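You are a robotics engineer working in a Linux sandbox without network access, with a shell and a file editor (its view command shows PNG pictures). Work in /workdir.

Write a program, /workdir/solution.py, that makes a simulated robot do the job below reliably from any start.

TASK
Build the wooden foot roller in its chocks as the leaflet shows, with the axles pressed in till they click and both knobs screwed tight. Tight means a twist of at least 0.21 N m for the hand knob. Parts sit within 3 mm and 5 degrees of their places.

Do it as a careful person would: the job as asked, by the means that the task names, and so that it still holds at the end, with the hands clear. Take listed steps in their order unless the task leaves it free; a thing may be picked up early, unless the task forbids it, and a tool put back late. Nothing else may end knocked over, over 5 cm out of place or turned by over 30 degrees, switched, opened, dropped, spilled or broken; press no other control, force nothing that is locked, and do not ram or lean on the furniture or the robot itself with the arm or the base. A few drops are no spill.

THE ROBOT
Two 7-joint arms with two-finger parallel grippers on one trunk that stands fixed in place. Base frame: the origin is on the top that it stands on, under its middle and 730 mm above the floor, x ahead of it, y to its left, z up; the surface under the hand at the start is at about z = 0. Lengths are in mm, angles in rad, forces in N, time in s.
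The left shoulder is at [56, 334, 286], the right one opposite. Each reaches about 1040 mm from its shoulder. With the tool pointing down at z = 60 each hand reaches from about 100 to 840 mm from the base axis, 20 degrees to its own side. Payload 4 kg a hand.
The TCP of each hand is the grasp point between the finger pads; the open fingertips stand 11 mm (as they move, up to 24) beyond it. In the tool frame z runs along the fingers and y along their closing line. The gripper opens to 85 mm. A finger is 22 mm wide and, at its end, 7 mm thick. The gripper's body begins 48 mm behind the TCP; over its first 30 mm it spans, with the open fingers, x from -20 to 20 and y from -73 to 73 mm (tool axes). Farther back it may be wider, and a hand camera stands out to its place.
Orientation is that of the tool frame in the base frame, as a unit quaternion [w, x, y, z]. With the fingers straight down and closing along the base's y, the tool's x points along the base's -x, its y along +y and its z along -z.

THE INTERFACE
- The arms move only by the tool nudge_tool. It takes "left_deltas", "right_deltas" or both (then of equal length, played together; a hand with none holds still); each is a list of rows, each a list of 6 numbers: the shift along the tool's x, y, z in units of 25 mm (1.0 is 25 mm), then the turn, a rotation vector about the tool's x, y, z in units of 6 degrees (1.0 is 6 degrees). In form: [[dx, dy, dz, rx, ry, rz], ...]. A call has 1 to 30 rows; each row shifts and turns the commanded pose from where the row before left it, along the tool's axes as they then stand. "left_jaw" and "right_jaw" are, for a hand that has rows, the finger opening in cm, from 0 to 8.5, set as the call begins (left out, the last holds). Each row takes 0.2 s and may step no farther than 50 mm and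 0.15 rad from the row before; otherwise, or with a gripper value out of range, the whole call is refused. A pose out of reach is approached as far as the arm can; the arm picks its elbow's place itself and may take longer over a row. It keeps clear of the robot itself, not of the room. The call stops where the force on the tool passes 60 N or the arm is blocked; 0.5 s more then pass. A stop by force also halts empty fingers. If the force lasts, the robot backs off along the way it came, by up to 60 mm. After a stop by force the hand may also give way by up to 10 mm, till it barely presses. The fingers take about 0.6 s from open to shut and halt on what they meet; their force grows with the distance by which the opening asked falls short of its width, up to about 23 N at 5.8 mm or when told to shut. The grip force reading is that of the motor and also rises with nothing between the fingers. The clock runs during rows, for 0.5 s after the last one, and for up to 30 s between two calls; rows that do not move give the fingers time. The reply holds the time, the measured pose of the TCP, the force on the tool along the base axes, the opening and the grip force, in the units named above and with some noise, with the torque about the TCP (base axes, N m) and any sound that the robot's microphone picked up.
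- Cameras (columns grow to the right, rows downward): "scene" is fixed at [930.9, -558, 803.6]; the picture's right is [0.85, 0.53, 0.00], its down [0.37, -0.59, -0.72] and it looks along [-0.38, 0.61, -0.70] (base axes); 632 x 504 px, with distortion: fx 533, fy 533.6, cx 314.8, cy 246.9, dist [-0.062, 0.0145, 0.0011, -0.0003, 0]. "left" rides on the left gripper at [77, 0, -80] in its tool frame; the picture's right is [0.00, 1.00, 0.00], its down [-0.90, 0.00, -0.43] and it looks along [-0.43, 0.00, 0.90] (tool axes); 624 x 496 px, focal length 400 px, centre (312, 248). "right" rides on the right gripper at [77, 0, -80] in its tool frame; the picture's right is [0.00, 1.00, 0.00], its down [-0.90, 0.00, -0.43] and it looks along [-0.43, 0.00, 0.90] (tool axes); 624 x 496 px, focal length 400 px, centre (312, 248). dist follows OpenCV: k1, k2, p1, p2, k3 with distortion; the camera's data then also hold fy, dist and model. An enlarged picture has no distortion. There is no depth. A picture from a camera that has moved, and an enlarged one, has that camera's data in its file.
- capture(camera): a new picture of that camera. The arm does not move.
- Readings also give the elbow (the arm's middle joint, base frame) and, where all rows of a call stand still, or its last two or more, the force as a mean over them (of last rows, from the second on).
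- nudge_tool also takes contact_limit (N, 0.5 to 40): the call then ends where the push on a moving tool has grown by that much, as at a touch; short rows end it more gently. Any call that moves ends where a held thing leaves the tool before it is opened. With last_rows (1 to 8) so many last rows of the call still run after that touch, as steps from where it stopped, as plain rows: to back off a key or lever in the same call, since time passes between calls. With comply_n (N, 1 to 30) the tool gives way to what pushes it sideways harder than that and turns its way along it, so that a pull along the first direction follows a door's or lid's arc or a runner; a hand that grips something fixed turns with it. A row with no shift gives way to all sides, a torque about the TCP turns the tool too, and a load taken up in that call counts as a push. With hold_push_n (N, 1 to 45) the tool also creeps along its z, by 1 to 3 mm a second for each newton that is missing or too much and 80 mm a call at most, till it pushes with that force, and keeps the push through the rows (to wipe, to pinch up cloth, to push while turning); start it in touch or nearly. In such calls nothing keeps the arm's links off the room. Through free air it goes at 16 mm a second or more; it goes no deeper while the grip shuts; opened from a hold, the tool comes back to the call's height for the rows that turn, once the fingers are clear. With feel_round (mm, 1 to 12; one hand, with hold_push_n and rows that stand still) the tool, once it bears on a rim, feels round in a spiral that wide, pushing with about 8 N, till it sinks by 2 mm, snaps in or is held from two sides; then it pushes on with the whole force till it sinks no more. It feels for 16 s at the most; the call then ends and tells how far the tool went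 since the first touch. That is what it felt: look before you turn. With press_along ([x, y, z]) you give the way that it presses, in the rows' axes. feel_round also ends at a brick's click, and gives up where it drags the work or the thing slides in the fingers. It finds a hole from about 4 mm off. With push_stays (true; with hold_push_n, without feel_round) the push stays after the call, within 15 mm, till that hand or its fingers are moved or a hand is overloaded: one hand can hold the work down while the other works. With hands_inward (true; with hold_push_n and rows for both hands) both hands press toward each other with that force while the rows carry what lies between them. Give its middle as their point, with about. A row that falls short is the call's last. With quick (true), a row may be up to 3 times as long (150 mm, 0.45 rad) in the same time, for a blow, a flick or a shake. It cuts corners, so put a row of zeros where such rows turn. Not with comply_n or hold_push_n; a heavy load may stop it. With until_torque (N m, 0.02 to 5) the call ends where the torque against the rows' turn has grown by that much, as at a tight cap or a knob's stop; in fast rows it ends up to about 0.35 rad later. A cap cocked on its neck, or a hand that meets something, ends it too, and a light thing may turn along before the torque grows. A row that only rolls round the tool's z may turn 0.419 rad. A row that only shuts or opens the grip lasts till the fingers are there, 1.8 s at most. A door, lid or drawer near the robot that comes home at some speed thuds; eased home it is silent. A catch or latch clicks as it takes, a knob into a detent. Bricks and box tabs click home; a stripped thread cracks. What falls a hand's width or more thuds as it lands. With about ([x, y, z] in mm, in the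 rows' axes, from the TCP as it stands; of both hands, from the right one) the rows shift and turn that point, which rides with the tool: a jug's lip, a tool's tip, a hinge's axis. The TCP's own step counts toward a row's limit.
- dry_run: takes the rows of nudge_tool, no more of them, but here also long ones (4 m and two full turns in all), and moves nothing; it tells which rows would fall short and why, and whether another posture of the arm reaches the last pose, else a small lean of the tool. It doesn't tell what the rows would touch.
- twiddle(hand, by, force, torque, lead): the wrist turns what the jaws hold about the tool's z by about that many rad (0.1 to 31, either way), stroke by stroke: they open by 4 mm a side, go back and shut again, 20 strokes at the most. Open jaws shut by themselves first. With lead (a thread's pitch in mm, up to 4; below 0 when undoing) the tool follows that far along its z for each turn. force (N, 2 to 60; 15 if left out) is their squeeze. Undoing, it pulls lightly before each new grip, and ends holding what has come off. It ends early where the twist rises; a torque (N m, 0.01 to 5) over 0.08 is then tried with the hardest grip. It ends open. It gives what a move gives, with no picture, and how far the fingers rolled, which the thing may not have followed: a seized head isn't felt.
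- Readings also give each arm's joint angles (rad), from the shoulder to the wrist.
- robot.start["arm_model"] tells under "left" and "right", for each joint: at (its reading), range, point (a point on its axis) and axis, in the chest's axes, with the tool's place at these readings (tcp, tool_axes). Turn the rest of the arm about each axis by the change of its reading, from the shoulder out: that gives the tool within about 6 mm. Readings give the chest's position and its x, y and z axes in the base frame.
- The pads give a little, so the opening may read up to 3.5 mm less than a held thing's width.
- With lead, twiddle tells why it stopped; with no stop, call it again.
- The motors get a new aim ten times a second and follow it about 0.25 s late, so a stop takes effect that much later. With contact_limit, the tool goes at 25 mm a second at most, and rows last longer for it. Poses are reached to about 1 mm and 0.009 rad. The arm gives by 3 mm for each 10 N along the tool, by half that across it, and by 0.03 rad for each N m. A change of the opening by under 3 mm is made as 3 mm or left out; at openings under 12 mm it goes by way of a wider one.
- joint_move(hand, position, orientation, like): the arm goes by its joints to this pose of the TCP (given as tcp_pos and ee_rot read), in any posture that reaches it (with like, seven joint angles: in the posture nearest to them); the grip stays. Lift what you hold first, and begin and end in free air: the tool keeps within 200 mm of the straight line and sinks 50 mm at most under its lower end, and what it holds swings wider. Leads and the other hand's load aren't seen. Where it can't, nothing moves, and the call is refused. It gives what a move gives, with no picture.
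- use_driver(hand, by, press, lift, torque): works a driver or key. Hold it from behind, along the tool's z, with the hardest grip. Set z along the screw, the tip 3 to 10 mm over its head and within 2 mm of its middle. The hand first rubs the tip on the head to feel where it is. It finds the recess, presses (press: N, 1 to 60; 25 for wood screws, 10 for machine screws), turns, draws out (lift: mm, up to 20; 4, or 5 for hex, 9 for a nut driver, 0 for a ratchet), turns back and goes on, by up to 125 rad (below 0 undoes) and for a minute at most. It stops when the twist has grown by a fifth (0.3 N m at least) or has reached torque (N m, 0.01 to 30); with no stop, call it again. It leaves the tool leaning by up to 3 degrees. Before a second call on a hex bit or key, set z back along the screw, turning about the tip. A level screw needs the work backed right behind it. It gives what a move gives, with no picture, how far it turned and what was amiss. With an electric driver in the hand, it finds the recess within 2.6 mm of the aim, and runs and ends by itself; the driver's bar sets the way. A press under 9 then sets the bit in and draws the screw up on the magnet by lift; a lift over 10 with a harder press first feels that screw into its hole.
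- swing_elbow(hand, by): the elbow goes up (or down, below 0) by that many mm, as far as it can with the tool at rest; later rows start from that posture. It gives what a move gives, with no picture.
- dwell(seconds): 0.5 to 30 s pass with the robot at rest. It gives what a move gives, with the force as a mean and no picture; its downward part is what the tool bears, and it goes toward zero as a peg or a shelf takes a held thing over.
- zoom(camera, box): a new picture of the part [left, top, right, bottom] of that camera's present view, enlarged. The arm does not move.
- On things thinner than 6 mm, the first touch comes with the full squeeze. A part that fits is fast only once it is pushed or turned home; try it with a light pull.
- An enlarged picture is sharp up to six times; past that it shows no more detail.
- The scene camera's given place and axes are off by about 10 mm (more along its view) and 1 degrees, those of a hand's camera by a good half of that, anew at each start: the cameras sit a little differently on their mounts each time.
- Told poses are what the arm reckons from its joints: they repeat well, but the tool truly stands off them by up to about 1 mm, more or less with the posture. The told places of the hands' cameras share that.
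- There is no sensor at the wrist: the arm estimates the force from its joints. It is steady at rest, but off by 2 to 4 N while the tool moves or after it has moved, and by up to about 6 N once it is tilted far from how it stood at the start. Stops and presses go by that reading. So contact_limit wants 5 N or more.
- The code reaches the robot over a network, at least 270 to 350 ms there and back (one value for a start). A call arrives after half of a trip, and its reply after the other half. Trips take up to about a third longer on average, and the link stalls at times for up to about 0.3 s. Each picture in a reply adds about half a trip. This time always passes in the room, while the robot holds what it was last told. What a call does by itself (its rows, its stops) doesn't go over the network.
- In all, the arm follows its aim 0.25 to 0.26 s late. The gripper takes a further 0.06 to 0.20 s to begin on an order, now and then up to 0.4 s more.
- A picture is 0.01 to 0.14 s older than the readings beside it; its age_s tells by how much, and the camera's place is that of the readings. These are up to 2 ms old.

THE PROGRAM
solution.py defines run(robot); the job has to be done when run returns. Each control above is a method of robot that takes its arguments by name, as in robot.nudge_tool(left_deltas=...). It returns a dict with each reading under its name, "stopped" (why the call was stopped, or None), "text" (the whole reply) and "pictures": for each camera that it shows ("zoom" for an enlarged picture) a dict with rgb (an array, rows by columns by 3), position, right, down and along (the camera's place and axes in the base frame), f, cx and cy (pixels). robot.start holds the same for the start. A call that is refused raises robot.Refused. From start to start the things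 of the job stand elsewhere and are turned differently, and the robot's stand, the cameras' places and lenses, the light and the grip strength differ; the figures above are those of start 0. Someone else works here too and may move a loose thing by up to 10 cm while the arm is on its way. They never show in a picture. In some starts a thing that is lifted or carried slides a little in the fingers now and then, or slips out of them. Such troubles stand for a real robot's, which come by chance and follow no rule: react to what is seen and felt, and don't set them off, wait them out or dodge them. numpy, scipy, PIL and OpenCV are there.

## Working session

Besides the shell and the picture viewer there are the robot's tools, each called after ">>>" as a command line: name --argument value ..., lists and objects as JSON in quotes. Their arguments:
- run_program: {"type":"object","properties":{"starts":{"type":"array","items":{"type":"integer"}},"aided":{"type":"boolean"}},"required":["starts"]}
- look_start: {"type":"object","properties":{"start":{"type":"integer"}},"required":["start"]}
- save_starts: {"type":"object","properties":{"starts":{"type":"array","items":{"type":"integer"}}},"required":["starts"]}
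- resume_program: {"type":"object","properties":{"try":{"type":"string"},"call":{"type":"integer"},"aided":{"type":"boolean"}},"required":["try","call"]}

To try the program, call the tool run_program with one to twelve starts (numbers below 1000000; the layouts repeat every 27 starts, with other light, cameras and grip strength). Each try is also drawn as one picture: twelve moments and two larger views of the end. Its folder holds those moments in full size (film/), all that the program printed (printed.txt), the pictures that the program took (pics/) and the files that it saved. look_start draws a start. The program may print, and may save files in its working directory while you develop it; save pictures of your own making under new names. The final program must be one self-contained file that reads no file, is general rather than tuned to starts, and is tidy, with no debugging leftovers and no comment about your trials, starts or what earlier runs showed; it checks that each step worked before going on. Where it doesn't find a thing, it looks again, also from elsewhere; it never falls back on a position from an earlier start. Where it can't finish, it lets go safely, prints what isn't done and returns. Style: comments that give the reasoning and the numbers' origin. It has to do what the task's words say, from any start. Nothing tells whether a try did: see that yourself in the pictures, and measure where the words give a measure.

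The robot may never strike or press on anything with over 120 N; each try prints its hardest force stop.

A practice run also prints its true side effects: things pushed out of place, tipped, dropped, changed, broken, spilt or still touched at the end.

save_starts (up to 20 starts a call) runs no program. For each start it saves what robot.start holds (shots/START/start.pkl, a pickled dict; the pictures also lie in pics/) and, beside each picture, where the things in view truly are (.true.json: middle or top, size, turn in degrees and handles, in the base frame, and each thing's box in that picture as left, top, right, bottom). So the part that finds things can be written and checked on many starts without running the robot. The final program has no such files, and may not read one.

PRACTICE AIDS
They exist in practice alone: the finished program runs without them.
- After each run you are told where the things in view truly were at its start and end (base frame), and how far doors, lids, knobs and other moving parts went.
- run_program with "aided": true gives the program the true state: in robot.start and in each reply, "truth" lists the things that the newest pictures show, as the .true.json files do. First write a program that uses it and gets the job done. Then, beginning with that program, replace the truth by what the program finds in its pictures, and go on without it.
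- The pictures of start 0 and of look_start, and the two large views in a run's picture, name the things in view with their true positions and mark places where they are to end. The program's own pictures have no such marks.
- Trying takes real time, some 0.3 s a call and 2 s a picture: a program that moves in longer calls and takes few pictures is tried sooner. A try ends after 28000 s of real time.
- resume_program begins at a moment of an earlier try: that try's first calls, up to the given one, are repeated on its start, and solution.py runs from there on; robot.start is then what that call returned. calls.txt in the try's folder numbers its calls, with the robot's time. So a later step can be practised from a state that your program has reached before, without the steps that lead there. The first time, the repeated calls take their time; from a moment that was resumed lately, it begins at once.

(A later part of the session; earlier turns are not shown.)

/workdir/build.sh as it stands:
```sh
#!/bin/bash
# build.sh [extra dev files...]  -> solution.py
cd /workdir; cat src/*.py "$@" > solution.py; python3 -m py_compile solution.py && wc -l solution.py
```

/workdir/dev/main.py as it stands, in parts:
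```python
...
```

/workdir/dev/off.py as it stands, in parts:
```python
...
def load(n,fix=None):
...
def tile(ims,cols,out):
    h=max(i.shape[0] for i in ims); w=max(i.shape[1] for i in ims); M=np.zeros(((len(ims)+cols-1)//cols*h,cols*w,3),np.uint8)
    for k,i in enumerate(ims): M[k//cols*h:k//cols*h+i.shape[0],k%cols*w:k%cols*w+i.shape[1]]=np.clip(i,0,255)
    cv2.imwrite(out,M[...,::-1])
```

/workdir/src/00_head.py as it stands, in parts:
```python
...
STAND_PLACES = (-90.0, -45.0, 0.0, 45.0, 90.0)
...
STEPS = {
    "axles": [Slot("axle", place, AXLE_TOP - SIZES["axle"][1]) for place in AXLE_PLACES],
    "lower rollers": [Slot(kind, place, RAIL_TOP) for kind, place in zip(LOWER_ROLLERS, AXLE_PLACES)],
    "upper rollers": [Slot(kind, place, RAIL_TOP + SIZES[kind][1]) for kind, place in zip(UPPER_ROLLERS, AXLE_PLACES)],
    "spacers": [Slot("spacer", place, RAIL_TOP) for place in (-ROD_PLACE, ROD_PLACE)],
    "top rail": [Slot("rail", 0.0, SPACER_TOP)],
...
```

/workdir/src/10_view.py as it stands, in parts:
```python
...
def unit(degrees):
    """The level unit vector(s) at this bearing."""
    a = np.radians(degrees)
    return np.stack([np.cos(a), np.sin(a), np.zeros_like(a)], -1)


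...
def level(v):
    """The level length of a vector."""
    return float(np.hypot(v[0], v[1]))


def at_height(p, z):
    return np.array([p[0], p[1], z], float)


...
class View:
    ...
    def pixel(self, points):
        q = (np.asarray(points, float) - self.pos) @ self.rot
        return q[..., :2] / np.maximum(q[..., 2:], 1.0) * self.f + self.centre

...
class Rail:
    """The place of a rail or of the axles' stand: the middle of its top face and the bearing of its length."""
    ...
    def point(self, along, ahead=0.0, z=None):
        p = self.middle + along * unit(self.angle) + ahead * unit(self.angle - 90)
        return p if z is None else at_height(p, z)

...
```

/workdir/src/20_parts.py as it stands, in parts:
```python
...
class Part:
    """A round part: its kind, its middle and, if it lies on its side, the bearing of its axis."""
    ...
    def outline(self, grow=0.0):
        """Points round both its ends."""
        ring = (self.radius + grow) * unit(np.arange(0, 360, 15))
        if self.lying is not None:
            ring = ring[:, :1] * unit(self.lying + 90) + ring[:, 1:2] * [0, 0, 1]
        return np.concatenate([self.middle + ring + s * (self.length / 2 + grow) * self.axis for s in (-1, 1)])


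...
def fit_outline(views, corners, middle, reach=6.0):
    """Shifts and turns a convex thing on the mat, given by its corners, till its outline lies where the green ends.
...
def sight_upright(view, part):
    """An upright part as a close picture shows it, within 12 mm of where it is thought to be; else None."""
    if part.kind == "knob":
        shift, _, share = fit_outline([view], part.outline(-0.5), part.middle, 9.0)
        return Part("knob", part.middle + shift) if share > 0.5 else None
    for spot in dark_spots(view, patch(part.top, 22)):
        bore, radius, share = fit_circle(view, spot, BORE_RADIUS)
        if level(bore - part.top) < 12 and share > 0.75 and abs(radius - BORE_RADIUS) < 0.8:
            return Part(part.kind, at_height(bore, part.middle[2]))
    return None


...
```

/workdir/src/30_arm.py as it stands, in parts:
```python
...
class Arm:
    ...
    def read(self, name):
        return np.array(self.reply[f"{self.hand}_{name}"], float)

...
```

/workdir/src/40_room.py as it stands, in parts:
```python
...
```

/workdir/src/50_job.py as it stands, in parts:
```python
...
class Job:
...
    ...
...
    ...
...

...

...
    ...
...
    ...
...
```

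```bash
        """The place itself or, if it is too far, the nearest one at its height. High waypoints are drawn in so."""
        wrist = self.wrist(pos, yaw, tilt)
        beyond = level(wrist) - np.sqrt(self.REACH ** 2 - wrist[2] ** 2)
        return pos - max(beyond, 0.0) * at_height(wrist, 0) / level(wrist)

    def rows(self, poses):
        """The rows that lead from the commanded pose through these (place, yaw, tilt)."""
        rows, pos, rot = [], self.aim, self.aim_rot
        for place, yaw, tilt in poses:
            after = tool_axes(yaw, tilt)
            turn = Rotation.from_matrix(rot.T @ after).as_rotvec(degrees=True)
            rows.append(np.r_[rot.T @ (place - pos) / 25, turn / 6].tolist())
            pos, rot = place, after
        return rows

    def line(self, pos, yaw, tilt, step, turn):
        """Poses on the way from the commanded one to this one, at most `step` mm and `turn` degrees apart."""
        start, end = np.r_[self.aim, self.yaw, self.tilt], np.r_[pos, yaw, tilt]
        count = np.ceil(max(1, np.linalg.norm(pos - self.aim) / step, np.linalg.norm((end - start)[3:]) / turn))
        return [(self.within_reach(p[:3], p[3], p[4]), p[3], p[4]) for p in np.linspace(start, end, int(count) + 1)[1:]]

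    def can_take(self, pos, yaw, tilt):
        """Whether the joints allow this pose, coming down to it from above."""
        poses = self.line(at_height(pos, 230), yaw, tilt, 150, 40) + [(pos, yaw, tilt)]
        return "every row is in reach" in self.robot.dry_run(**{f"{self.hand}_deltas": self.rows(poses)})["text"]

    def move(self, pos=None, yaw=None, tilt=None, jaw=None, step=40.0, rest=0, loaded=False, **options):
        """Goes in a straight line, `step` mm a row, and rests for some rows. False if a contact limit ended it.

        A loaded arm gives way, so that its reading says nothing of the commanded pose.
        """
        pos = self.aim if pos is None else np.array(pos, float)
        yaw = self.yaw if yaw is None else yaw
        tilt = self.tilt if tilt is None else tilt
        length = np.linalg.norm(pos - self.aim)
        poses = self.line(pos, yaw, tilt, step, 7.5)   # a row may turn by 8.6 degrees
        rows = self.rows(poses) + [[0.0] * 6] * rest
        if jaw is not None:
            options[f"{self.hand}_jaw"] = jaw / 10
        for first in range(0, len(rows), 30):
            self.call("nudge_tool", **{f"{self.hand}_deltas": rows[first:first + 30]}, **options)
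            if self.reply["stopped"]:
                self.adopt((self.yaw + yaw) / 2)
                if self.said("left the tool"):
                    self.load = None
                    raise Setback(f"a part slipped out of the {self.hand} hand")
                if self.said("as much as was asked"):
                    return False
                raise Setback(f"the {self.hand} arm was stopped")
        self.aim, self.aim_rot, self.yaw, self.tilt = poses[-1][0], tool_axes(yaw, tilt), yaw, tilt
        if not loaded:
            self.learn(0.3 if length < 30 else 0.1)
        return True

    def learn(self, share):
        """Puts a share of the miss down to the commanded pose; the rest is chance (0.35 mm, 2 after a long move)."""
        miss, twist = self.pos - self.aim, Rotation.from_matrix(self.rot @ self.aim_rot.T).as_rotvec()
        if np.linalg.norm(miss) > 12 or np.linalg.norm(twist) > 0.1:
            self.adopt(self.yaw)
            raise Setback(f"the {self.hand} arm fell short of a pose")
        self.aim = self.aim + share * miss
        self.aim_rot = Rotation.from_rotvec(share * twist).as_matrix() @ self.aim_rot

    def rise(self, z, **options):
        self.move(at_height(self.aim, z), **options)

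    @property
    def travel_height(self):
        """The height at which the fingers and their load pass 25 mm over the rods."""
        return ROD_TOP + 25 + (self.load.hang if self.load else 28)

    def travel(self, pos, yaw, tilt=0.0, jaw=None):
        """Goes up, across and down to a pose."""
        high = max(self.travel_height, pos[2])
        if self.aim[2] < self.travel_height - 3:
            self.rise(self.travel_height)
        self.move(at_height(pos, high), yaw, tilt, jaw, rest=int(high == pos[2]))
        if high > pos[2]:
            self.move(pos, rest=1)

    def go_home(self):
        """Goes by its joints to a pose beside the table's middle, in a posture with the elbow up and the wrist free."""
        self.rise(max(self.aim[2], 400), loaded=True)
        turn = np.roll(Rotation.from_matrix(tool_axes(self.side * 90)).as_quat(), 1)
        self.call("joint_move", hand=self.hand, position=[380.0, self.side * 540.0, 400.0], orientation=turn.tolist(),
                  like=[-0.9, 0.3, -0.4, 1.5, 0.1, 1.4, 1.9])
        self.adopt(self.side * 90)

    def park(self):
        """Makes way for the other arm."""
        place = np.array([380.0, self.side * 540.0, 340.0])
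        if level(self.aim - place) > 10:
            self.travel(place, self.side * 90)

    def touches(self, pos, limit=7.0):
        """Goes to a place at 25 mm a second; True if it met something on the way. The force reading wanders by 4 N."""
        return not self.move(pos, step=5.0, contact_limit=limit)

    def feel_round(self):
        """Lets what the hand holds find its hole or its rod, under a light push."""
        self.call("nudge_tool", **{f"{self.hand}_deltas": [[0.0] * 6] * 3}, hold_push_n=8, feel_round=4)
        self.adopt(self.yaw)
        self.rise(self.aim[2] + 7, loaded=True)   # the push stays in the commanded pose, some 6 mm of it
        self.adopt(self.yaw)

    def set_jaw(self, gap):
        self.move(jaw=gap, rest=3, loaded=True)

    def look(self):
        return View(self.robot.capture(camera=self.hand)["pictures"][self.hand], self.gap, self.fix)

    def calibrate(self):
        """Finds the base rail and, from its holes as seen from all round, the camera's mounting error."""
        for place in ([440, 0, 330], [440, -90, 360], [440, 90, 360], [400, 0, 400]):
            self.travel(np.array(place, float), self.side * 20, jaw=85)
            views = [self.look()]
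            rail = find_base_rail(views[0])
            if rail is not None:
                break
        else:
            raise Trouble("the base rail is not to be seen")
        offsets = [views[0].tool_pos - self.pos]
        for along, ahead, z, yaw in ((0, -20, 215, 25), (-20, 0, 230, 70), (40, 0, 240, 110), (0, 10, 215, 160),
                                     (40, 70, 270, 180)):
            self.travel(rail.point(self.side * along, ahead, z), self.side * yaw)
            views.append(self.look())
            offsets.append(views[-1].tool_pos - self.pos)
        for _ in range(2):   # the second round measures the holes with the corrected camera
            self.fix, rail, count, error = adjust_camera(views, rail, self.fix)
        if count < 4 or error > 0.6:
            raise Trouble("too few of the base rail's holes show to set the camera by them")
        self.rail, self.offset = rail, np.mean(offsets, 0)
        self.aim = self.aim + self.offset
EOF
cat > src/40_room.py <<'EOF'


# ---------------------------------------------------------------------------
# Room for the hand
# ---------------------------------------------------------------------------

@functools.lru_cache(maxsize=None)
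def hand_balls(gap):
    """The hand's outside as balls (x, y, z, radius) in its tool frame, too close for an axle to pass between."""
    def slab(*spans):
        return list(itertools.product(*(np.linspace(a, b, int(np.ceil((b - a) / 7)) + 1) for a, b in spans)))

    points = slab((-20, 20), (-38, 38), (-PALM, -PALM))
    points += slab((-53, 65), (-16, 16), (-78, -78)) + list(40 * unit(np.arange(0, 360, 10)) - [0, 0, 80])   # the body
    points += slab((65, 95), (-45, 45), (-78, -78)) + slab((95, 95), (-45, 45), (-110, -85))                 # the camera
    for corners in finger_hulls(gap):
        edges = corners.reshape(-1, 2, 3)
        for a, b in zip(edges, np.roll(edges, 1, 0)):
            for ends in np.linspace(a, b, int(np.linalg.norm(a[0] - b[0]) / 6) + 2):
                points += list(np.linspace(*ends, 5))
    wrist = [(0, 0, z, 46) for z in range(-125, -340, -20)]
    return np.r_[np.c_[points, np.zeros(len(points))], wrist]


class Block:
    """Something in the hand's way: a level rectangle, widened all round by a radius and solid up to its top."""

    def __init__(self, place, size=(0.0, 0.0), radius=0.0):
        self.place, self.size, self.radius = place, size, radius

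    @staticmethod
    def of(part):
        if part.lying is None:
            return Block(Rail(part.top, 0), radius=part.radius)
        return Block(Rail(part.top, part.lying), (part.length, 2 * part.radius))

    def beside(self, points):
        along, ahead = self.place.local(points)
        return np.hypot(np.maximum(np.abs(along) - self.size[0] / 2, 0), np.maximum(np.abs(ahead) - self.size[1] / 2, 0)) - self.radius

    def distance(self, points):
        return np.hypot(np.maximum(self.beside(points), 0), np.maximum(points[..., 2] - self.place.middle[2], 0))

    def corners(self):
        return self.place.corners(np.add(self.size, 2 * self.radius + 2), MAT_TOP, self.place.middle[2])


def crowding(base, blocks, pos, yaw, tilt, jaw):
    """A cost for how near the hand comes to things in this pose, and so on its way down to it; infinite if too near.

    Behind the mat lie things that aren't surveyed (the leaflet stands there), so the hand had better stay over it.
    """
    balls = hand_balls(jaw)
    points, radii = pos + balls[:, :3] @ tool_axes(yaw, tilt).T, balls[:, 3]
    near = [block for block in blocks if block.beside(pos) < 125 + 4 * abs(tilt)]
    room = min([(points[:, 2] - radii)[balls[:, 2] < -45].min() - MAT_TOP]
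               + [(block.distance(points) - radii).min() for block in near])
    behind = (radii - base.local(points)[1]).max() - MAT_SIZE[1] / 2
    return np.inf if room < 3 or behind > 90 else 3 * max(15 - room, 0) + 0.3 * max(behind, 0)
EOF
cat > src/50_job.py <<'EOF'


# ---------------------------------------------------------------------------
# The job
# ---------------------------------------------------------------------------

Grip = collections.namedtuple("Grip", "cost arm part yaw tilt")


def tcp_for(handle, yaw, tilt=0.0):
    """Where the TCP is when this point lies between the pads."""
    return handle - GRIP_DEPTH * tool_axes(yaw, tilt)[:, 2]


def opening(part):
    """The opening with which the fingers come round a part. A lying one is less well measured."""
    return 2 * part.radius + (16 if part.lying is None else 24)


class Job:
    """What is known of the kit, and the steps that build it."""

    def __init__(self, robot):
        self.robot = robot
        self.arms = [Arm(robot, "left"), Arm(robot, "right")]
        self.arm = self.arms[0]      # the one at work; the other is parked
        self.open = [slot for slots in STEPS.values() for slot in slots]
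        self.parts = []              # the loose round parts, with the axles in the stand
        self.stand = self.top = None
        self.emptied = set()         # the stand's holes that were seen empty

    @property
    def base(self):
        return self.arm.rail

    def run(self):
        for arm in self.arms:
            arm.go_home()
        for arm in self.arms:
            self.use(arm).calibrate()
        setbacks, surveyed = 0, False
        while self.open:
            slots = next(left for left in ([s for s in step if s in self.open] for step in STEPS.values()) if left)
            try:
                if not surveyed:
                    self.survey()
                    surveyed = True
                if slots[0].kind == "rail":
                    self.fit_top_rail(slots[0])
                else:
                    self.fit_round_part(slots)
            except Setback as setback:
                print(f"Setback: {setback}.")
                setbacks, surveyed = setbacks + 1, False
                if setbacks > 12:
                    raise Trouble("too many setbacks") from setback
                self.let_go()

    def use(self, arm):
        if arm is not self.arm:
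            self.arm.park()
            self.arm = arm
        return arm

    def let_go(self):
        """Frees the working hand, setting down what it holds, and brings the arm back to its known posture."""
        arm = self.arm
        try:
            if arm.load is not None:
                self.put_down([arm])
        except Setback as setback:
            print(f"Setback: {setback}.")
        if arm.load is None and arm.gap < 60:
            arm.set_jaw(round(arm.gap) + 10)
        arm.go_home()

    # ----- What stands where -----

    def blocks(self, but=None):
        """All that is known to stand on the mat."""
        base = self.base
        blocks = [Block(Rail(at_height(base.middle, 22), base.angle), CHOCKS_SIZE), Block(base, RAIL_SIZE)]
        blocks += [Block(Rail(base.point(place, 0, ROD_TOP), 0), radius=4) for place in (-ROD_PLACE, ROD_PLACE)]
        fitted = [slot for slots in STEPS.values() for slot in slots if slot not in self.open and slot.kind != "rail"]
        parts = self.parts + [Part(s.kind, base.point(s.place, 0, s.bottom + SIZES[s.kind][1] / 2)) for s in fitted]
        blocks += [Block(bar, size) for bar, size in ((self.stand, STAND_SIZE), (self.top, RAIL_SIZE)) if bar not in (None, but)]
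        return blocks + [Block.of(part) for part in parts if part is not but]

    def missing(self):
        """How many parts of each kind are still needed and haven't been found."""
        found = [part.kind for part in self.parts] + ["rail"] * (self.top is not None)
        return collections.Counter(slot.kind for slot in self.open) - collections.Counter(found)

    def survey(self):
        """Looks along the mat with both hands and, if parts are missing then, along both its edges too."""
        views = []
        for rows in ((0,), (-150, 170)):
            for arm in sorted(self.arms, key=lambda arm: arm is not self.arm):
                self.use(arm)
                for row, ahead in enumerate(rows):
                    # A view shows 290 mm of the mat's length, so that each part shows in two at least.
                    for along in (440, 330, 220, 110, 0)[::-1 if row else 1]:
                        arm.travel(arm.rail.point(arm.side * along, ahead, 310), arm.side * 90, jaw=85)
                        views.append(arm.look())
            self.take_stock(views)
            if not self.missing():
                return
        for kind, count in self.missing().items():
            if kind in SIZES:
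                self.parts += lying_parts(views, self.base, kind, [block.corners() for block in self.blocks()], count)

    def take_stock(self, views):
        base = self.base
        if STEPS["top rail"][0] in self.open:
            self.top = find_bar(views, base, RAIL_SIZE, RAIL_TOP, [])
        self.stand = find_bar(views, base, STAND_SIZE, STAND_TOP, [(self.top, RAIL_SIZE)] if self.top else [])
        self.parts = upright_parts(views, base)
        if self.stand is not None and self.missing()["axle"]:
            self.parts += [Part("axle", self.stand.point(place, 0, AXLE_TOP - SIZES["axle"][1] / 2))
                           for place in STAND_PLACES if place not in self.emptied]

    # ----- Choosing a grip -----

    def yaw_at_rail(self, arm, rail):
        """The fingers close across the rail, where no neighbour stands."""
        return rail.angle - 90 + arm.side * 90

    def fitters(self, slot):
        """The arms that reach over this slot with the part in the hand."""
        z = {"axle": 125, "spacer": 270}.get(slot.kind, 205)
        return [arm for arm in self.arms if arm.reaches(arm.rail.point(slot.place, 0, z))]

    def grips(self, arm, part, tilts):
        """The ways in which this arm has room to take a part, best first."""
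        if part.lying is None:
            yaws = arm.side * np.arange(30, 271, 10)
        else:
            yaws = [yaw for yaw in part.lying + 180 * np.arange(-3, 3) if -15 < arm.side * yaw < 280]
        blocks, grips = self.blocks(but=part), []
        for yaw, tilt in itertools.product(yaws, tilts):
            pos = tcp_for(part.handle, yaw, tilt)
            if arm.reaches(pos + [0, 0, 50], yaw, tilt):
                cost = crowding(self.base, blocks, pos, yaw, tilt, opening(part))
                cost += 0.03 * abs(yaw - arm.side * 90) + 0.3 * abs(tilts.index(tilt)) + 20 * (arm is not self.arm)
                grips.append(Grip(cost, arm, part, float(yaw), tilt))
        return sorted((grip for grip in grips if np.isfinite(grip.cost)), key=lambda grip: grip.cost)

    def choose(self, slots):
        """The best (grip, slot) by which one arm takes an upright part straight to its place, or None."""
        options = []
        for part, arm in itertools.product(self.parts, self.arms):
            places = [slot for slot in slots if slot.kind == part.kind and arm in self.fitters(slot)]
            if places and part.lying is None:
                along = self.base.local(part.middle)[0]
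                for grip, slot in itertools.product(self.grips(arm, part, [0])[:1], places):
                    # Each side has the parts for its own half; those near the middle, in reach of both arms, go last.
                    cost = grip.cost + 100 * (along * slot.place < 0) - 0.03 * arm.side * (along + slot.place)
                    options.append((cost, grip, slot))
        return min(options, key=lambda option: option[0])[1:] if options else None

    # ----- Taking and setting down -----

    def close_on(self, pos, width):
        """Shuts the fingers, which stand at this place, and checks that something this wide is between them."""
        arm = self.arm
        arm.set_jaw(0)
        if not width - 5 < arm.gap < width + 3:   # the pads give by up to 3.5 mm
            found = arm.gap
            arm.set_jaw(width + 16)
            raise Setback(f"the fingers shut to {found:.0f} mm where {width:.0f} were expected")

    def descend(self, pos):
        """Comes straight down to a grip, feeling its way. A first stop may be the force reading's wander."""
        arm = self.arm
        arm.move(at_height(pos, arm.aim[2]))
        if arm.touches(pos) and arm.touches(pos) and arm.pos[2] > pos[2] + 3:
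            raise Setback("the hand met something on its way down to a part")

    def sight(self, part):
        """Measures a part anew from where the hand is, as somebody may have moved it."""
        view = self.arm.look()
        if part.lying is not None:
            spots = lying_spots(view, self.base, part.kind, [b.corners() for b in self.blocks(but=part)], part.middle)
            seen = spots[0][1] if spots else None
        elif part.kind == "axle":
            place = min(STAND_PLACES, key=lambda place: level(self.stand.point(place) - part.middle))
            if holes_near(view, self.stand, [place], STAND_HOLE_RADIUS):
                self.emptied.add(place)
            stand = None if place in self.emptied else refine_bar([view], self.stand, STAND_SIZE)
            seen = stand and Part("axle", stand.point(place, 0, part.middle[2]))
        else:
            seen = sight_upright(view, part)
        if seen is None:
            raise Setback(f"the {part.kind} part is not where it was seen")
        part.middle, part.lying = seen.middle, seen.lying

    def take(self, grip):
        arm, part, yaw, tilt = self.use(grip.arm), grip.part, grip.yaw, grip.tilt
        if part.lying is None:
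            arm.travel(tcp_for(part.handle, yaw, tilt) + [0, 0, 110 if part.kind == "axle" else 90], yaw, tilt, opening(part))
            self.sight(part)
        else:   # its outline is plainest from straight above; the camera looks down at a tilt of 25 degrees
            arm.travel(part.middle + [0, 0, 275] - tool_axes(yaw, 20) @ CAMERA_POS, yaw, 20, 85)
            self.sight(part)
            yaw += wrap(part.lying - yaw, 180)
            arm.travel(at_height(tcp_for(part.handle, yaw, tilt), 170), yaw, tilt, opening(part))
        self.descend(tcp_for(part.handle, yaw, tilt))
        if part.lying is None and tilt == 0 and part.kind != "axle":
            self.sight(part)
        self.close_on(arm.aim, 2 * part.radius)
        self.parts.remove(part)
        taken_at, across = arm.pos, arm.rot[:, 0]
        if part.lying is None:
            hang = taken_at[2] - part.middle[2] + part.length / 2
            arm.load = Load(part.kind, hang, tilt, (part.handle - taken_at - GRIP_DEPTH * arm.rot[:, 2]) @ across)
        else:
            upright = tilt - 90 * np.sign(tilt)
            arm.load = Load(part.kind, part.length / 2 + GRIP_DEPTH * np.cos(np.radians(upright)), upright, 0.0)
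        arm.rise(arm.aim[2] + 25, step=8)
        arm.rise(arm.travel_height, rest=1)
        if part.kind == "axle":   # the hole that it leaves tells better than the stand's outline where it stood
            place = min(STAND_PLACES, key=lambda place: level(self.stand.point(place) - part.middle))
            self.emptied.add(place)
            for hole in holes_near(arm.look(), self.stand, [place], STAND_HOLE_RADIUS).values():
                arm.load = arm.load._replace(shift=at_height(hole - taken_at, 0) @ across)

    def free_spots(self, takers):
        """Places on the mat with room round them that one of these arms reaches, best first."""
        spots = mat_grid(self.base, MAT_TOP, 25.0).reshape(-1, 3)
        spots = spots[self.base.covers(spots, MAT_SIZE, -45)]
        room = np.min([block.beside(spots) for block in self.blocks()], 0)
        cost = 0.1 * np.linalg.norm(spots - self.arm.aim, axis=1) - np.minimum(room, 90)
        return [spots[i] for i in np.argsort(cost)
                if room[i] > 35 and all(any(arm.reaches(at_height(spots[i], 200)) for arm in arms) for arms in (takers, [self.arm]))]

    def put_down(self, takers):
        """Stands the working hand's load upright on a free spot where one of these arms can take it again."""
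        arm, load = self.arm, self.arm.load
        if load.kind not in SIZES or load.kind == "axle":
            raise Trouble(f"the {load.kind} can't be set down")
        radius, length = SIZES[load.kind]
        blocks, poses = self.blocks(), []
        for rank, spot in enumerate(self.free_spots(takers)[:30:3]):
            for yaw in arm.side * np.arange(30.0, 271, 20):
                pos = at_height(tcp_for(spot, yaw, load.tilt), MAT_TOP + load.hang)
                cost = crowding(self.base, blocks, pos, yaw, load.tilt, 2 * radius + 16) + 2 * rank + 0.03 * abs(yaw - arm.yaw)
                if np.isfinite(cost) and arm.reaches(pos + [0, 0, 150], yaw, load.tilt):
                    poses.append((cost, spot, pos, yaw))
        for _, spot, pos, yaw in sorted(poses, key=lambda pose: pose[0])[:40]:
            if arm.can_take(pos, yaw, load.tilt):
                break
        else:
            raise Trouble(f"there is no free spot for the {load.kind} part")
        arm.travel(pos + [0, 0, 25], yaw, load.tilt)
        arm.touches(pos - [0, 0, 5])
        arm.set_jaw(2 * radius + 16)
        arm.load = None
        self.parts.append(Part(load.kind, at_height(spot, MAT_TOP + length / 2)))
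        arm.rise(arm.aim[2] + 50, step=15)

    def fetch(self, slots):
        """Brings a part that lies, is hemmed in or is out of the right arm's reach to where it can be taken well."""
        parts = [part for part in self.parts if any(slot.kind == part.kind for slot in slots)]
        if not parts:
            raise Setback("parts are missing: " + ", ".join(f"{count} {kind}" for kind, count in self.missing().items()))
        # A lying part is turned by 90 degrees with the tool, whose camera or wrist must clear the mat both times.
        grips = [grip for part in parts for arm in self.arms
                 for grip in self.grips(arm, part, [0, 20, -20, 35] if part.lying is None else [45, 55, -30, -22])]
        for grip in sorted(grips, key=lambda grip: grip.cost + 0.2 * level(grip.part.middle - grip.arm.shoulder))[:40]:
            if self.use(grip.arm).can_take(tcp_for(grip.part.handle, grip.yaw, grip.tilt), grip.yaw, grip.tilt):
                self.take(grip)
                return self.put_down(self.fitters(next(slot for slot in slots if slot.kind == grip.part.kind)))
        raise Setback(f"there is no room to take the {parts[0].kind} part")

    # ----- Fitting -----

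    def lower(self, place, rim, bottom):
        """Brings the load over a place on the base rail, past the height `rim`, till its underside is at `bottom`."""
        arm, load = self.arm, self.arm.load
        yaw = self.yaw_at_rail(arm, arm.rail)
        target = arm.rail.point(place) - load.shift * tool_axes(yaw)[:, 0]
        arm.travel(at_height(target, rim + load.hang + SLIDE + 10), yaw)
        for _ in range(4):
            if not arm.touches(at_height(target, bottom + load.hang - 3)):
                return
            high = arm.pos[2] - load.hang - bottom
            if high < 3:
                return
            arm.feel_round()
            target = arm.aim
            if arm.pos[2] - load.hang - bottom > high - 1.5 and high < SLIDE + 3:
                return   # it is home, and has slid in the fingers
        raise Setback(f"the {load.kind} part won't go on")

    def release(self, jaw):
        self.arm.set_jaw(jaw)
        self.arm.load = None

    def fit_round_part(self, slots):
        choice = self.choose(slots)
        if choice is None:
            return self.fetch(slots)
        grip, slot = choice
        self.take(grip)
        if slot.kind == "axle":
            self.press_axle(slot)
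        elif slot.kind == "knob":
            self.lower(slot.place, ROD_TOP, ROD_TOP - KNOB_CUP)
            self.screw_knob(slot)
        elif slot.kind == "spacer":
            self.lower(slot.place, ROD_TOP, slot.bottom)
        else:   # a lower roller has to drop the last 15 mm by itself, as the axle's top would meet the palm
            self.lower(slot.place, AXLE_TOP, max(slot.bottom, AXLE_TOP - PALM + 7 - self.arm.load.hang))
        self.release(opening(grip.part))
        self.open.remove(slot)

    def press_axle(self, slot):
        """Presses in steps of some 5 N till it clicks. It slides up to the palm at 16 N, so a rim shows by its height."""
        arm, before = self.arm, self.arm.clicks
        self.lower(slot.place, RAIL_TOP, slot.bottom + 1)
        for _ in range(3):
            for _ in range(16):
                in_hole = arm.pos[2] < AXLE_TOP - PALM + 8
                if arm.clicks > before or arm.read("ft_force")[2] > (48 if in_hole else 24):
                    break
                arm.rise(arm.aim[2] - 4, loaded=True)
            arm.rise(arm.pos[2] + 1, loaded=True)
            if arm.clicks > before:
                return
            arm.feel_round()
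        self.release(30)
        raise Trouble("an axle won't click")

    def screw_knob(self, slot):
        """Runs the knob down its thread, about six turns, and then measures how tight it is."""
        arm = self.arm
        over, yaw = arm.rail.point(slot.place), arm.yaw
        arm.load = None   # the rod holds it from here on
        for _ in range(6):
            arm.call("twiddle", hand=arm.hand, by=25, lead=THREAD_PITCH, torque=0.35, force=15)
            tight = arm.said("rose to the torque")
            arm.adopt()
            arm.move(at_height(over, max(arm.aim[2], slot.bottom + SIZES["knob"][1] + 2)), yaw, 0, jaw=48, rest=1)
            if tight and self.twist() > 0.28:
                return
        raise Trouble("a knob won't come tight")

    def twist(self):
        """The twist (N m) that the knob bears: it is turned on with the hardest grip, up to 0.4 or till the pads slip.

        Single readings wander by 0.15 N m, so three are averaged, and the aim lies well over the 0.21 asked for.
        """
        arm, yaw = self.arm, self.arm.yaw
        arm.set_jaw(0)
        slack = []
        for _ in range(3):
            arm.move(rest=3, loaded=True)
            slack.append(arm.read("moment")[2])
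        twists = []
        while len(twists) < 3 or (len(twists) < 15 and np.mean(twists[-3:]) < 0.4):
            arm.move(yaw=arm.yaw - 1.5, rest=3, loaded=True)
            twists.append(arm.read("moment")[2] - np.mean(slack))
        arm.set_jaw(48)
        arm.move(yaw=yaw)
        return float(np.mean(twists[-3:]))

    def fit_top_rail(self, slot):
        if self.top is None:
            raise Setback("the top rail is missing")
        arm = self.use(min(self.arms, key=lambda arm: level(self.top.middle - arm.shoulder) - 60 * (arm is self.arm)))
        arm.travel(self.top.point(-arm.side * 30, 0, 260), self.yaw_at_rail(arm, self.top), jaw=85)
        top = find_top_rail(arm.look())
        if top is None:
            raise Setback("the top rail is not where it was seen")
        self.top, yaw, jaw = top, self.yaw_at_rail(arm, top), RAIL_SIZE[1] + 10
        blocks = self.blocks(but=top)
        # The fingertips end 4 mm over the mat. Beside the rollers there may be room for the hand at the rail's ends only.
        ways = [(crowding(self.base, blocks, top.point(along, 0, RAIL_TOP + 9), yaw, 0, jaw) + 0.6 * abs(along), along)
                for along in range(-130, 131, 10)]
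        cost, along = min(ways)
        if not np.isfinite(cost):
            raise Setback("there is no room to take the top rail")
        arm.travel(top.point(along, 0, 170), yaw, jaw=jaw)
        self.descend(top.point(along, 0, RAIL_TOP + 9))
        holes = holes_near(arm.look(), top, TOP_PLACES, TOP_HOLE_RADIUS)
        if len(holes) < 2 or level(Rail.through(list(holes), list(holes.values())).point(along) - top.point(along)) > 4:
            raise Setback("the top rail is not where it was seen")
        top = Rail.through(list(holes), list(holes.values()))
        self.close_on(arm.aim, RAIL_SIZE[1])
        if abs(along) > 20:   # too far from its middle to lift it: it is drawn clear and taken anew
            away = 25 * np.sign(self.base.local(top.middle)[1]) * unit(self.base.angle - 90)
            arm.move(arm.aim + away, step=5, loaded=True)
            self.top = Rail(top.middle + away, top.angle)
            return arm.set_jaw(jaw)
        arm.load = Load("rail", arm.pos[2] - MAT_TOP, 0, at_height(top.middle - arm.pos, 0) @ arm.rot[:, 0])
        arm.rise(arm.aim[2] + 25, step=8)
        self.lower(slot.place, ROD_TOP, slot.bottom)
        self.release(jaw + 10)
        self.top = Rail(self.base.point(0, 0, slot.bottom + RAIL_THICKNESS), self.base.angle)
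        self.open.remove(slot)


def run(robot):
    job = Job(robot)
    try:
        job.run()
    except (Trouble, Setback, robot.Refused) as trouble:
        undone = [name for name, slots in STEPS.items() if any(slot in job.open for slot in slots)]
        print(f"Not finished, as {trouble}. Not done: {', '.join(undone)}.")
        job.let_go()
    else:
        job.arm.park()
        print("The foot roller is built.")
EOF
cat > dev/main.py <<'EOF'

_run=run
_print=print
def print(*a): _print(*a); log('PRINT',*a)
def _wrap(name,show):
    f=getattr(Job,name)
    def g(self,*a,**k):
        r=f(self,*a,**k); log('##',name,show(self,r,*a)); return r
    setattr(Job,name,g)
_pp=lambda p:f"{p.kind}{p.middle.round(1).tolist()}{'' if p.lying is None else p.lying}"
_wrap('survey',lambda s,r:f"{[_pp(p) for p in s.parts]} stand {s.stand and (s.stand.middle.round(1),s.stand.angle)} top {s.top and (s.top.middle.round(1),s.top.angle)} missing {dict(s.missing())}")
_wrap('choose',lambda s,r,*a:r and f"{r[0].arm.hand} {_pp(r[0].part)} cost {r[0].cost:.0f} yaw {r[0].yaw} {r[1]}")
_wrap('sight',lambda s,r,p:_pp(p))
_wrap('take',lambda s,r,g:f"{s.arm.load}")
_wrap('twist',lambda s,r:r)
def run(robot):
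    _run(_Rob(robot))
EOF
./build.sh dev/log.py dev/main.py
cat > tmp/k8.py <<'EOF'
import sys; sys.path.insert(0,'dev')
from off import *
# knob sighting on close pictures
for i in range(1,17):
    v=load(f'runs/010_start29/v{i:03d}')
    for c in ([446.4,274,24],[496.8,239.8,24]):
        if level(v.tool_pos-c)<80 and v.tool_pos[2]<150 and v.f<500:
            for d in ([0,0,0],[5,-4,0],[-7,3,0]):
                p=Part('knob',np.add(c,d)); r=fit_outline([v],p.outline(-.5),p.middle,9.); print(i,v.tool_pos.round(),(p.middle+r[0]).round(1),round(r[2],2))
# stand holes
for s in (28,29,40):
    for i in range(21,36):
        v=load(f'runs/009_start{s}/v{i:03d}'); st=Rail(v.rail.point(-300,-95,36),90)
        if abs(v.tool_pos[0]-st.middle[0])<10 and v.tool_pos[2]>150:
            r=refine_bar([v],st,STAND_SIZE); h=holes_near(v,st,STAND_PLACES,4.4)
            print(s,i,r and (r.middle-st.middle).round(1),{k:(p-st.point(k)).round(1)[:2].tolist() for k,p in h.items()})
EOF
python3 tmp/k8.py
```

```text
1429 solution.py
1 [446. 340. 110.] [444.3 279.9  24. ] 1.0
1 [446. 340. 110.] [444.3 279.9  24. ] 1.0
1 [446. 340. 110.] [444.3 280.   24. ] 1.0
3 [444. 281. 110.] [444.1 278.8  24. ] 0.62
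3 [444. 281. 110.] [444.1 278.8  24. ] 0.62
3 [444. 281. 110.] [444.1 278.7  24. ] 0.62
3 [444. 281. 110.] [495.4 243.4  24. ] 0.74
3 [444. 281. 110.] [495.5 243.4  24. ] 0.72
3 [444. 281. 110.] [495.5 243.4  24. ] 0.74
4 [444. 281.  38.] [444.6 278.2  24. ] 0.62
4 [444. 281.  38.] [444.6 278.3  24. ] 0.62
4 [444. 281.  38.] [444.6 278.3  24. ] 0.61
4 [444. 281.  38.] [505.  249.7  24. ] 0.37
4 [444. 281.  38.] [505.2 250.   24. ] 0.41
4 [444. 281.  38.] [495.  243.2  24. ] 0.63
9 [497. 305. 110.] [446.4 274.   24. ] 0.0
9 [497. 305. 110.] [451.4 270.   24. ] 0.0
9 [497. 305. 110.] [439.4 277.   24. ] 0.0
9 [497. 305. 110.] [496.1 243.8  24. ] 1.0
9 [497. 305. 110.] [496.1 243.8  24. ] 1.0
9 [497. 305. 110.] [496.1 243.8  24. ] 1.0
11 [496. 244. 110.] [446.4 274.   24. ] 0.0
11 [496. 244. 110.] [451.4 270.   24. ] 0.0
11 [496. 244. 110.] [439.4 277.   24. ] 0.0
11 [496. 244. 110.] [496.1 243.3  24. ] 0.66
11 [496. 244. 110.] [496.2 243.4  24. ] 0.69
11 [496. 244. 110.] [496.1 243.3  24. ] 0.66
12 [497. 244.  39.] [446.4 274.   24. ] 0.0
12 [497. 244.  39.] [451.4 270.   24. ] 0.0
12 [497. 244.  39.] [439.4 277.   24. ] 0.0
12 [497. 244.  39.] [496.5 242.7  24. ] 0.78
12 [497. 244.  39.] [496.5 242.7  24. ] 0.73
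12 [497. 244.  39.] [496.5 242.7  24. ] 0.76
28 21 [ 1.3 -0.3  0. ] {}
28 25 [1.3 0.3 0. ] {90.0: [1.4, -0.1]}
28 28 [1.3 0.3 0. ] {45.0: [1.2, -0.4], 90.0: [1.4, 0.1]}
28 30 [ 1.4 -1.6  0. ] {0.0: [1.2, -0.1], 45.0: [1.3, 0.3]}
28 32 [ 1.7 -1.4  0. ] {-45.0: [1.3, -0.1], 0.0: [1.5, 0.4]}
29 21 [ 1.1 -0.   0. ] {}
29 25 [ 0.9 -0.2  0. ] {90.0: [1.1, -0.6]}
29 28 [1.  0.1 0. ] {45.0: [1.1, -0.6], 90.0: [1.2, -0.2]}
29 30 [1.1 1.  0. ] {0.0: [1.0, -0.7], 45.0: [1.1, -0.3]}
29 32 [ 1.6 -1.6  0. ] {-45.0: [1.3, -0.6], 0.0: [1.5, -0.2]}
40 21 [-0.4  0.2  0. ] {}
40 25 [-0.3  0.4  0. ] {90.0: [-0.5, 0.2]}
40 28 [-0.4  0.8  0. ] {45.0: [-0.5, -0.0], 90.0: [-0.6, 0.4]}
40 30 [-0.2  0.2  0. ] {0.0: [-0.3, 0.0], 45.0: [-0.4, 0.4]}
40 32 [-0.7 -0.8  0. ] {-45.0: [-0.6, 0.1], 0.0: [-0.7, 0.5]}
```

```bash
cd /workdir && grep KNOB runs/010_start29/log.txt; cat > tmp/k9.py <<'EOF'
import sys; sys.path.insert(0,'dev')
from off import *
for low,top,r in [(12,36,15.5),(18,36,15.5),(20,36,15.5),(22,36,15.5),(24,36,15.5),(20,34,15.5),(22,34,15.8),(20,32,16),(16,34,16)]:
    s=''
    for i,c in [(1,[444.3,279.9,24]),(3,[444.3,279.9,24]),(4,[444.3,279.9,24]),(9,[496.1,243.8,24]),(11,[496.1,243.8,24]),(12,[496.1,243.8,24])]:
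        v=load(f'runs/010_start29/v{i:03d}'); c=np.array(c)
        pts=np.concatenate([at_height(c,z)+r*unit(np.arange(0,360,15)) for z in(low,top)])
        f=fit_outline([v],pts,c,9.); s+=f' {f[0][:2].round(1)} {f[2]:.2f}'
    print(low,top,r,s)
ims=[]
for i,c in [(3,[444.3,279.9,24]),(4,[444.3,279.9,24]),(11,[496.1,243.8,24])]:
    v=load(f'runs/010_start29/v{i:03d}'); u=v.pixel(np.array(c,float)).astype(int)
    ims.append(cv2.resize(v.rgb[u[1]-90:u[1]+90,u[0]-90:u[0]+90]*1.6,(400,400)))
ims.append(cv2.resize(cv2.imread('runs/010_start29/s_knob.png')[...,::-1],(400,320))*1.4)
tile(ims,4,'tmp/a.png')
EOF
python3 tmp/k9.py
```

```text
KNOB [444.2 279.9  36. ] 15.544037377122573
KNOB [496.2 243.9  36. ] 15.528030743923114
12 36 15.5  [-0.  0.] 1.00 [-0.2 -1.4] 0.62 [ 0.3 -2. ] 0.63 [ 0. -0.] 1.00 [ 0.  -0.7] 0.65 [ 0.4 -1.6] 0.73
18 36 15.5  [-0.  0.] 1.00 [-0.2 -1.4] 0.65 [ 0.3 -2.2] 0.63 [ 0. -0.] 1.00 [ 0.1 -0.7] 0.74 [ 0.4 -2.5] 0.69
20 36 15.5  [-0.  0.] 1.00 [-0.3 -1.5] 0.66 [ 0.3 -2.2] 0.67 [ 0. -0.] 1.00 [ 0.1 -0.9] 0.76 [ 0.3 -2.6] 0.65
22 36 15.5  [-0.  0.] 1.00 [-0.2 -1.4] 0.67 [ 0.2 -2.1] 0.66 [ 0. -0.] 1.00 [ 0.1 -0.9] 0.76 [ 0.6 -2.5] 0.62
24 36 15.5  [-0.  0.] 1.00 [-0.1 -0.3] 0.76 [ 0.3 -2.3] 0.70 [ 0. -0.] 1.00 [ 0.1 -0.4] 0.74 [ 0.2 -2.6] 0.64
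20 34 15.5  [-0.   0.2] 1.00 [-0.2 -0.4] 0.66 [ 0.2 -0.5] 0.66 [0.  0.2] 1.00 [0.1 0.2] 0.76 [ 0.5 -0.5] 0.69
22 34 15.8  [-0.   0.2] 1.00 [-0.2  0.2] 0.68 [ 0.3 -0.7] 0.67 [0.  0.2] 1.00 [0.1 0.5] 0.75 [ 0.4 -0.9] 0.62
20 32 16  [-0.   0.4] 1.00 [-0.2  0.9] 0.68 [0.2 1.2] 0.73 [0.  0.3] 1.00 [0.1 1.1] 0.76 [0.5 1.1] 0.71
16 34 16  [-0.   0.2] 1.00 [-0.3 -0.7] 0.64 [ 0.2 -0.6] 0.64 [0.  0.1] 1.00 [0.  0.1] 0.70 [ 0.4 -0.7] 0.63
```

View /workdir/tmp/a.png

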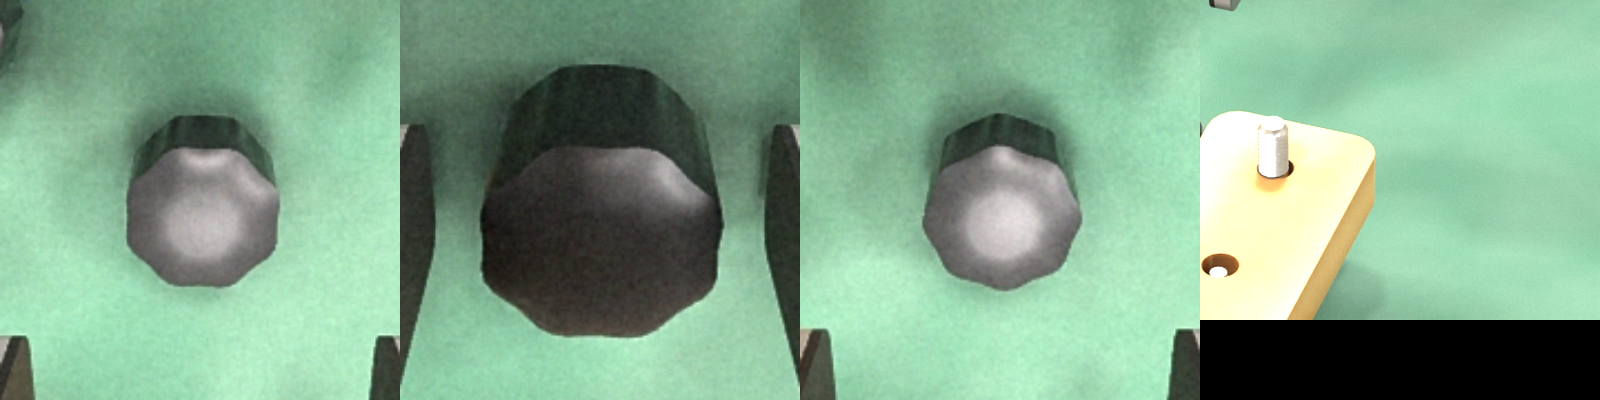

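```bash
cd /workdir && cat > tmp/k9.py <<'EOF'
import sys; sys.path.insert(0,'dev')
from off import *
for top,r in [(35,15.5),(34,15.5),(33.5,15.5),(33,15.5),(32,15.5)]:
    s=''
    for i,c in [(1,[444.3,279.9,24]),(3,[444.3,279.9,24]),(4,[444.3,279.9,24]),(9,[496.1,243.8,24]),(11,[496.1,243.8,24]),(12,[496.1,243.8,24])]:
        v=load(f'runs/010_start29/v{i:03d}'); c=np.array(c)
        pts=at_height(c,top)+r*unit(np.arange(0,360,15))
        f=fit_outline([v],pts+[2,-3,0],c+[2,-3,0],9.); s+=f' {(f[0]+[2,-3,0])[:2].round(1)} {f[2]:.2f}'
    print(top,r,s)
v=load('runs/010_start29/v003'); u=v.pixel(np.array([444.3,279.9,24])).astype(int)
print(v.green[u[1]-50:u[1]+50:3,u[0]].round(2))
EOF
python3 tmp/k9.py
```

```text
35 15.5  [-0.   0.1] 1.00 [-0.2 -1.3] 0.98 [ 0.1 -1.6] 0.92 [0.  0.1] 1.00 [ 0.  -0.9] 0.98 [ 0.3 -1.9] 0.85
34 15.5  [-0.   0.2] 1.00 [-0.2 -0.9] 0.98 [ 0.1 -0.7] 0.91 [0.  0.2] 1.00 [ 0.  -0.4] 0.98 [ 0.3 -1. ] 0.84
33.5 15.5  [-0.   0.2] 1.00 [-0.2 -0.7] 0.98 [ 0.1 -0.3] 0.89 [-0.   0.2] 1.00 [ 0.  -0.2] 0.98 [ 0.3 -0.6] 0.81
33 15.5  [-0.   0.3] 1.00 [-0.2 -0.4] 0.98 [0.1 0.1] 0.89 [0.  0.2] 1.00 [0. 0.] 0.98 [ 0.3 -0.2] 0.80
32 15.5  [-0.1  0.4] 1.00 [-0.2  0. ] 0.98 [0.1 1. ] 0.89 [-0.   0.3] 1.00 [0.  0.5] 0.98 [0.3 0.7] 0.80
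[ 0.33  0.31  0.31  0.3   0.28  0.16  0.18  0.17  0.09  0.01 -0.06 -0.03
 -0.04 -0.03 -0.03 -0.01 -0.03 -0.02 -0.03 -0.02 -0.04 -0.04 -0.03 -0.03
 -0.02 -0.03 -0.03 -0.03 -0.01  0.1   0.28  0.31  0.3   0.31]
```

```bash
cd /workdir && python3 - <<'EOF'
s=open('src/20_parts.py').read()
s=s.replace('''    if part.kind == "knob":
        shift, _, share = fit_outline([view], part.outline(-0.5), part.middle, 9.0)
        return Part("knob", part.middle + shift) if share > 0.5 else None
''','''    if part.kind == "knob":   # its side mirrors the mat, so only the rim of its domed top makes an outline
        shift, _, share = fit_outline([view], part.top - [0, 0, 3] + 15.5 * unit(np.arange(0, 360, 15)), part.middle, 9.0)
        return Part("knob", part.middle + shift) if share > 0.55 else None
''')
open('src/20_parts.py','w').write(s)
EOF
cat > tmp/plan.py <<'EOF'
import sys,json; sys.path.insert(0,'dev')
from off import *
class R:
    Refused=KeyError
    def __init__(s,n): s.start=pickle.load(open(f'shots/{n}/start.pkl','rb'))
for n in range(27):
    th={}
    for c in ['scene','left','right']:
        for t in json.load(open(f'shots/{n}/pics/000_{c}.true.json'))['things']: th[(t['name'],tuple(t['centre']))]=t
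    T=list(th.values()); j=Job(R(n)); sp=[t['centre'] for t in T if t['name']=='spacer']
    base=Rail([sp[0][0]-100,np.mean(sp,0)[1],28],90)
    for a in j.arms: a.rail=base
    tr=[t for t in T if 'holes' in t['name']][0]; j.top=Rail(at_height(tr['centre'],28),tr['yaw']); j.stand=Rail(base.point(-300,-95,36),90)
    j.parts=[Part(t['name'].split()[0],t['centre'],t['yaw']+90 if t['tilt']>45 else None) for t in T if 'roller' in t['name'] or t['name']=='spacer']+[Part('axle',j.stand.point(p,0,76)) for p in STAND_PLACES]
    s=''; t0=time.time()
    while j.open[0].kind!='rail':
        slots=next(l for l in([x for x in st if x in j.open] for st in STEPS.values()) if l)
        c=j.choose(slots)
        if c is None:
            ps=[p for p in j.parts if p.kind in [x.kind for x in slots]]
            g=sorted([g for p in ps for a in j.arms for g in j.grips(a,p,[0,20,-20,35] if p.lying is None else [45,55,-30,-22])],key=lambda g:g.cost+0.2*level(g.part.middle-g.arm.shoulder))
            if not g: s+=' STUCK '+str([(p.kind,p.middle) for p in ps]); break
            s+=f' F[{g[0].part.kind[:3]}{g[0].part.middle[:2]}'+' '.join(f'{x.arm.hand[0]}{x.yaw:.0f}/{x.tilt}:{x.cost:.0f}' for x in g[:3])+']'
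            j.arm=g[0].arm; j.parts.remove(g[0].part); j.arm.aim=g[0].part.middle
            j.parts.append(Part(g[0].part.kind,at_height(j.free_spots(j.fitters(next(x for x in slots if x.kind==g[0].part.kind)))[0],35))); continue
        g,slot=c; j.arm=g.arm; j.parts.remove(g.part); j.open.remove(slot); s+=f' {g.arm.hand[0]}{g.cost:.0f}'
    yaw=j.yaw_at_rail(j.arm,j.top); b=j.blocks(but=j.top)
    w=min((crowding(base,b,j.top.point(al,0,37),yaw,0,56)+0.6*abs(al),al) for al in range(-130,131,10))
    print(n,s,'rail',np.round(w),f'{time.time()-t0:.0f}s')
EOF
python3 tmp/plan.py
```

```text
0  r20 r0 r0 r0 r0 r0 r6 l20 l0 l2 l0 l1 l16 F[wai[ 340. -270.]r-180/-30:37 r-180/-22:38 r0/45:56] r0 F[rib[728.   7.]r0/-30:3 r0/-22:4 l0/-30:23] r0 r0 l20 rail [6. 0.] 1s
1  r20 r0 r0 r0 r0 r0 r0 r2 l20 l0 l0 l2 l1 r22 r0 r0 r0 rail [6. 0.] 1s
2  r20 r0 r0 r0 r0 r1 r0 r0 r0 l20 l0 l0 l1 l0 l0 l0 r20 rail [6. 0.] 2s
3  r20 r0 r0 r0 r0 r0 r1 r10 r0 l20 l0 l0 l0 l0 F[stu[ 333. -430.]r-181/-22:40 r-181/-30:42 r-1/45:58] r0 r0 r0 rail [8. 0.] 1s
4  r20 r0 r0 r2 r0 r0 r1 r0 l20 l0 l0 l0 l0 r29 l20 l0 l0 rail [6. 0.] 1s
5  r20 r0 r1 r0 r0 r0 r0 r3 r0 l20 l0 l0 l0 l2 F[rib[ 293. -394.]r-187/-30:38 r-187/-22:38 r-7/45:56] r0 r0 r0 rail [6. 0.] 1s
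6  r20 r0 r0 r0 r0 r0 r1 l20 l0 l17 l0 l0 l1 r20 F[rib[ 335. -276.]r-186/-22:20 r-186/-30:24 r-6/45:38] r0 r0 r0 rail [36.  0.] 1s
7  r20 r0 r0 r0 r0 r0 r0 r0 r14 l20 l0 l0 l0 l21 F[rib[ 332. -352.]r-186/-22:41 r-186/-30:46 r-6/45:59] r0 r0 r0 rail [9. 0.] 1s
8  r20 r0 r0 r0 r0 r0 r1 r16 l20 l1 l0 l0 l0 r20 r0 r0 r0 rail [6. 0.] 1s
9  r20 r0 r0 r0 r11 r0 r0 r0 l20 l0 l1 l1 l1 r33 r31 r0 l20 rail [66. 80.] 1s
10  r20 r0 r0 r1 r3 r0 r2 l20 l0 l0 l0 l0 l2 l11 r33 r0 r0 rail [ 88. 120.] 2s
11  r20 r0 r0 r0 r0 r0 r2 r2 l20 l0 l0 l0 l0 r20 F[stu[ 329. -240.]r-183/-22:22 r-183/-30:26 r-3/45:40] r0 r0 l20 rail [6. 0.] 1s
12  r20 r0 r0 r0 r0 r0 r0 r2 l20 l1 l0 l0 l0 r21 r16 r0 r0 rail [6. 0.] 1s
13  r20 r0 r0 r0 r0 r0 r0 r2 l20 l1 l2 l0 l0 l0 l12 l0 r20 rail [6. 0.] 2s
14  r20 r0 r0 r0 r0 r3 r2 r17 r2 l20 l0 l0 l1 l1 l0 l0 r20 rail [11.  0.] 1s
15  r20 r0 r0 r6 r3 r0 r0 r3 l21 l0 l0 l0 l1 r20 r34 r0 l20 rail [6. 0.] 2s
16  r20 r0 r0 r0 r0 r1 r1 r1 r0 r18 r0 l20 l0 l0 l1 l0 r20 rail [6. 0.] 2s
17  r20 r0 r0 r0 r0 r0 r0 r0 r17 r0 r0 r0 l20 l0 l0 l0 r20 rail [6. 0.] 1s
18  r20 r0 r0 r0 r0 r0 r1 r0 l20 l0 l0 l0 l0 l0 l0 l0 r20 rail [6. 0.] 2s
19  r20 r0 r0 r0 r0 r0 r0 r2 r0 l20 l0 l0 r20 r0 F[wai[ 334. -380.]r-186/-22:21 r-186/-30:25 r-6/45:39] r0 r0 l20 rail [6. 0.] 1s
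20  r20 r0 r2 r0 r2 r0 r0 l20 l0 l1 l0 l0 r23 r29 F[wai[719. -35.]r1/-30:15 r1/-22:31 l1/-30:35] r0 r0 l20 rail [20.  0.] 1s
21  r20 r0 r0 r3 r0 r0 r0 r1 l20 l0 l0 l0 l2 l15 r38 r0 r0 rail [6. 0.] 2s
22  r20 r0 r0 r0 r0 r2 r2 r14 l20 l0 l0 l0 l0 l2 F[stu[ 336. -338.]r-180/-20:40 r-170/-20:41 r-160/-20:41] r0 r0 r0 rail [6. 0.] 2s
23  r20 r0 r0 r0 r0 r0 r0 r1 l20 l0 l0 l2 l0 l2 r22 r0 r0 rail [6. 0.] 2s
24  r20 r1 r0 r0 r0 r0 r1 l21 l0 r44 r13 l20 l0 F[stu[ 716. -415.]r-179/45:23 r1/-30:23 r1/-22:24] r0 STUCK [] rail [6. 0.] 1s
25  r20 r0 r0 r0 r0 r0 r0 r2 l20 l0 l0 l1 l0 r22 r0 r0 r0 rail [18.  0.] 1s
26  r20 r0 r0 r3 r0 r0 r2 r1 l20 r43 l20 l1 l0 l16 l0 l0 r20 rail [6. 0.] 2s
```

```bash
cd /workdir && ./build.sh dev/log.py dev/main.py && nproc
```

```text
1429 solution.py
2
```

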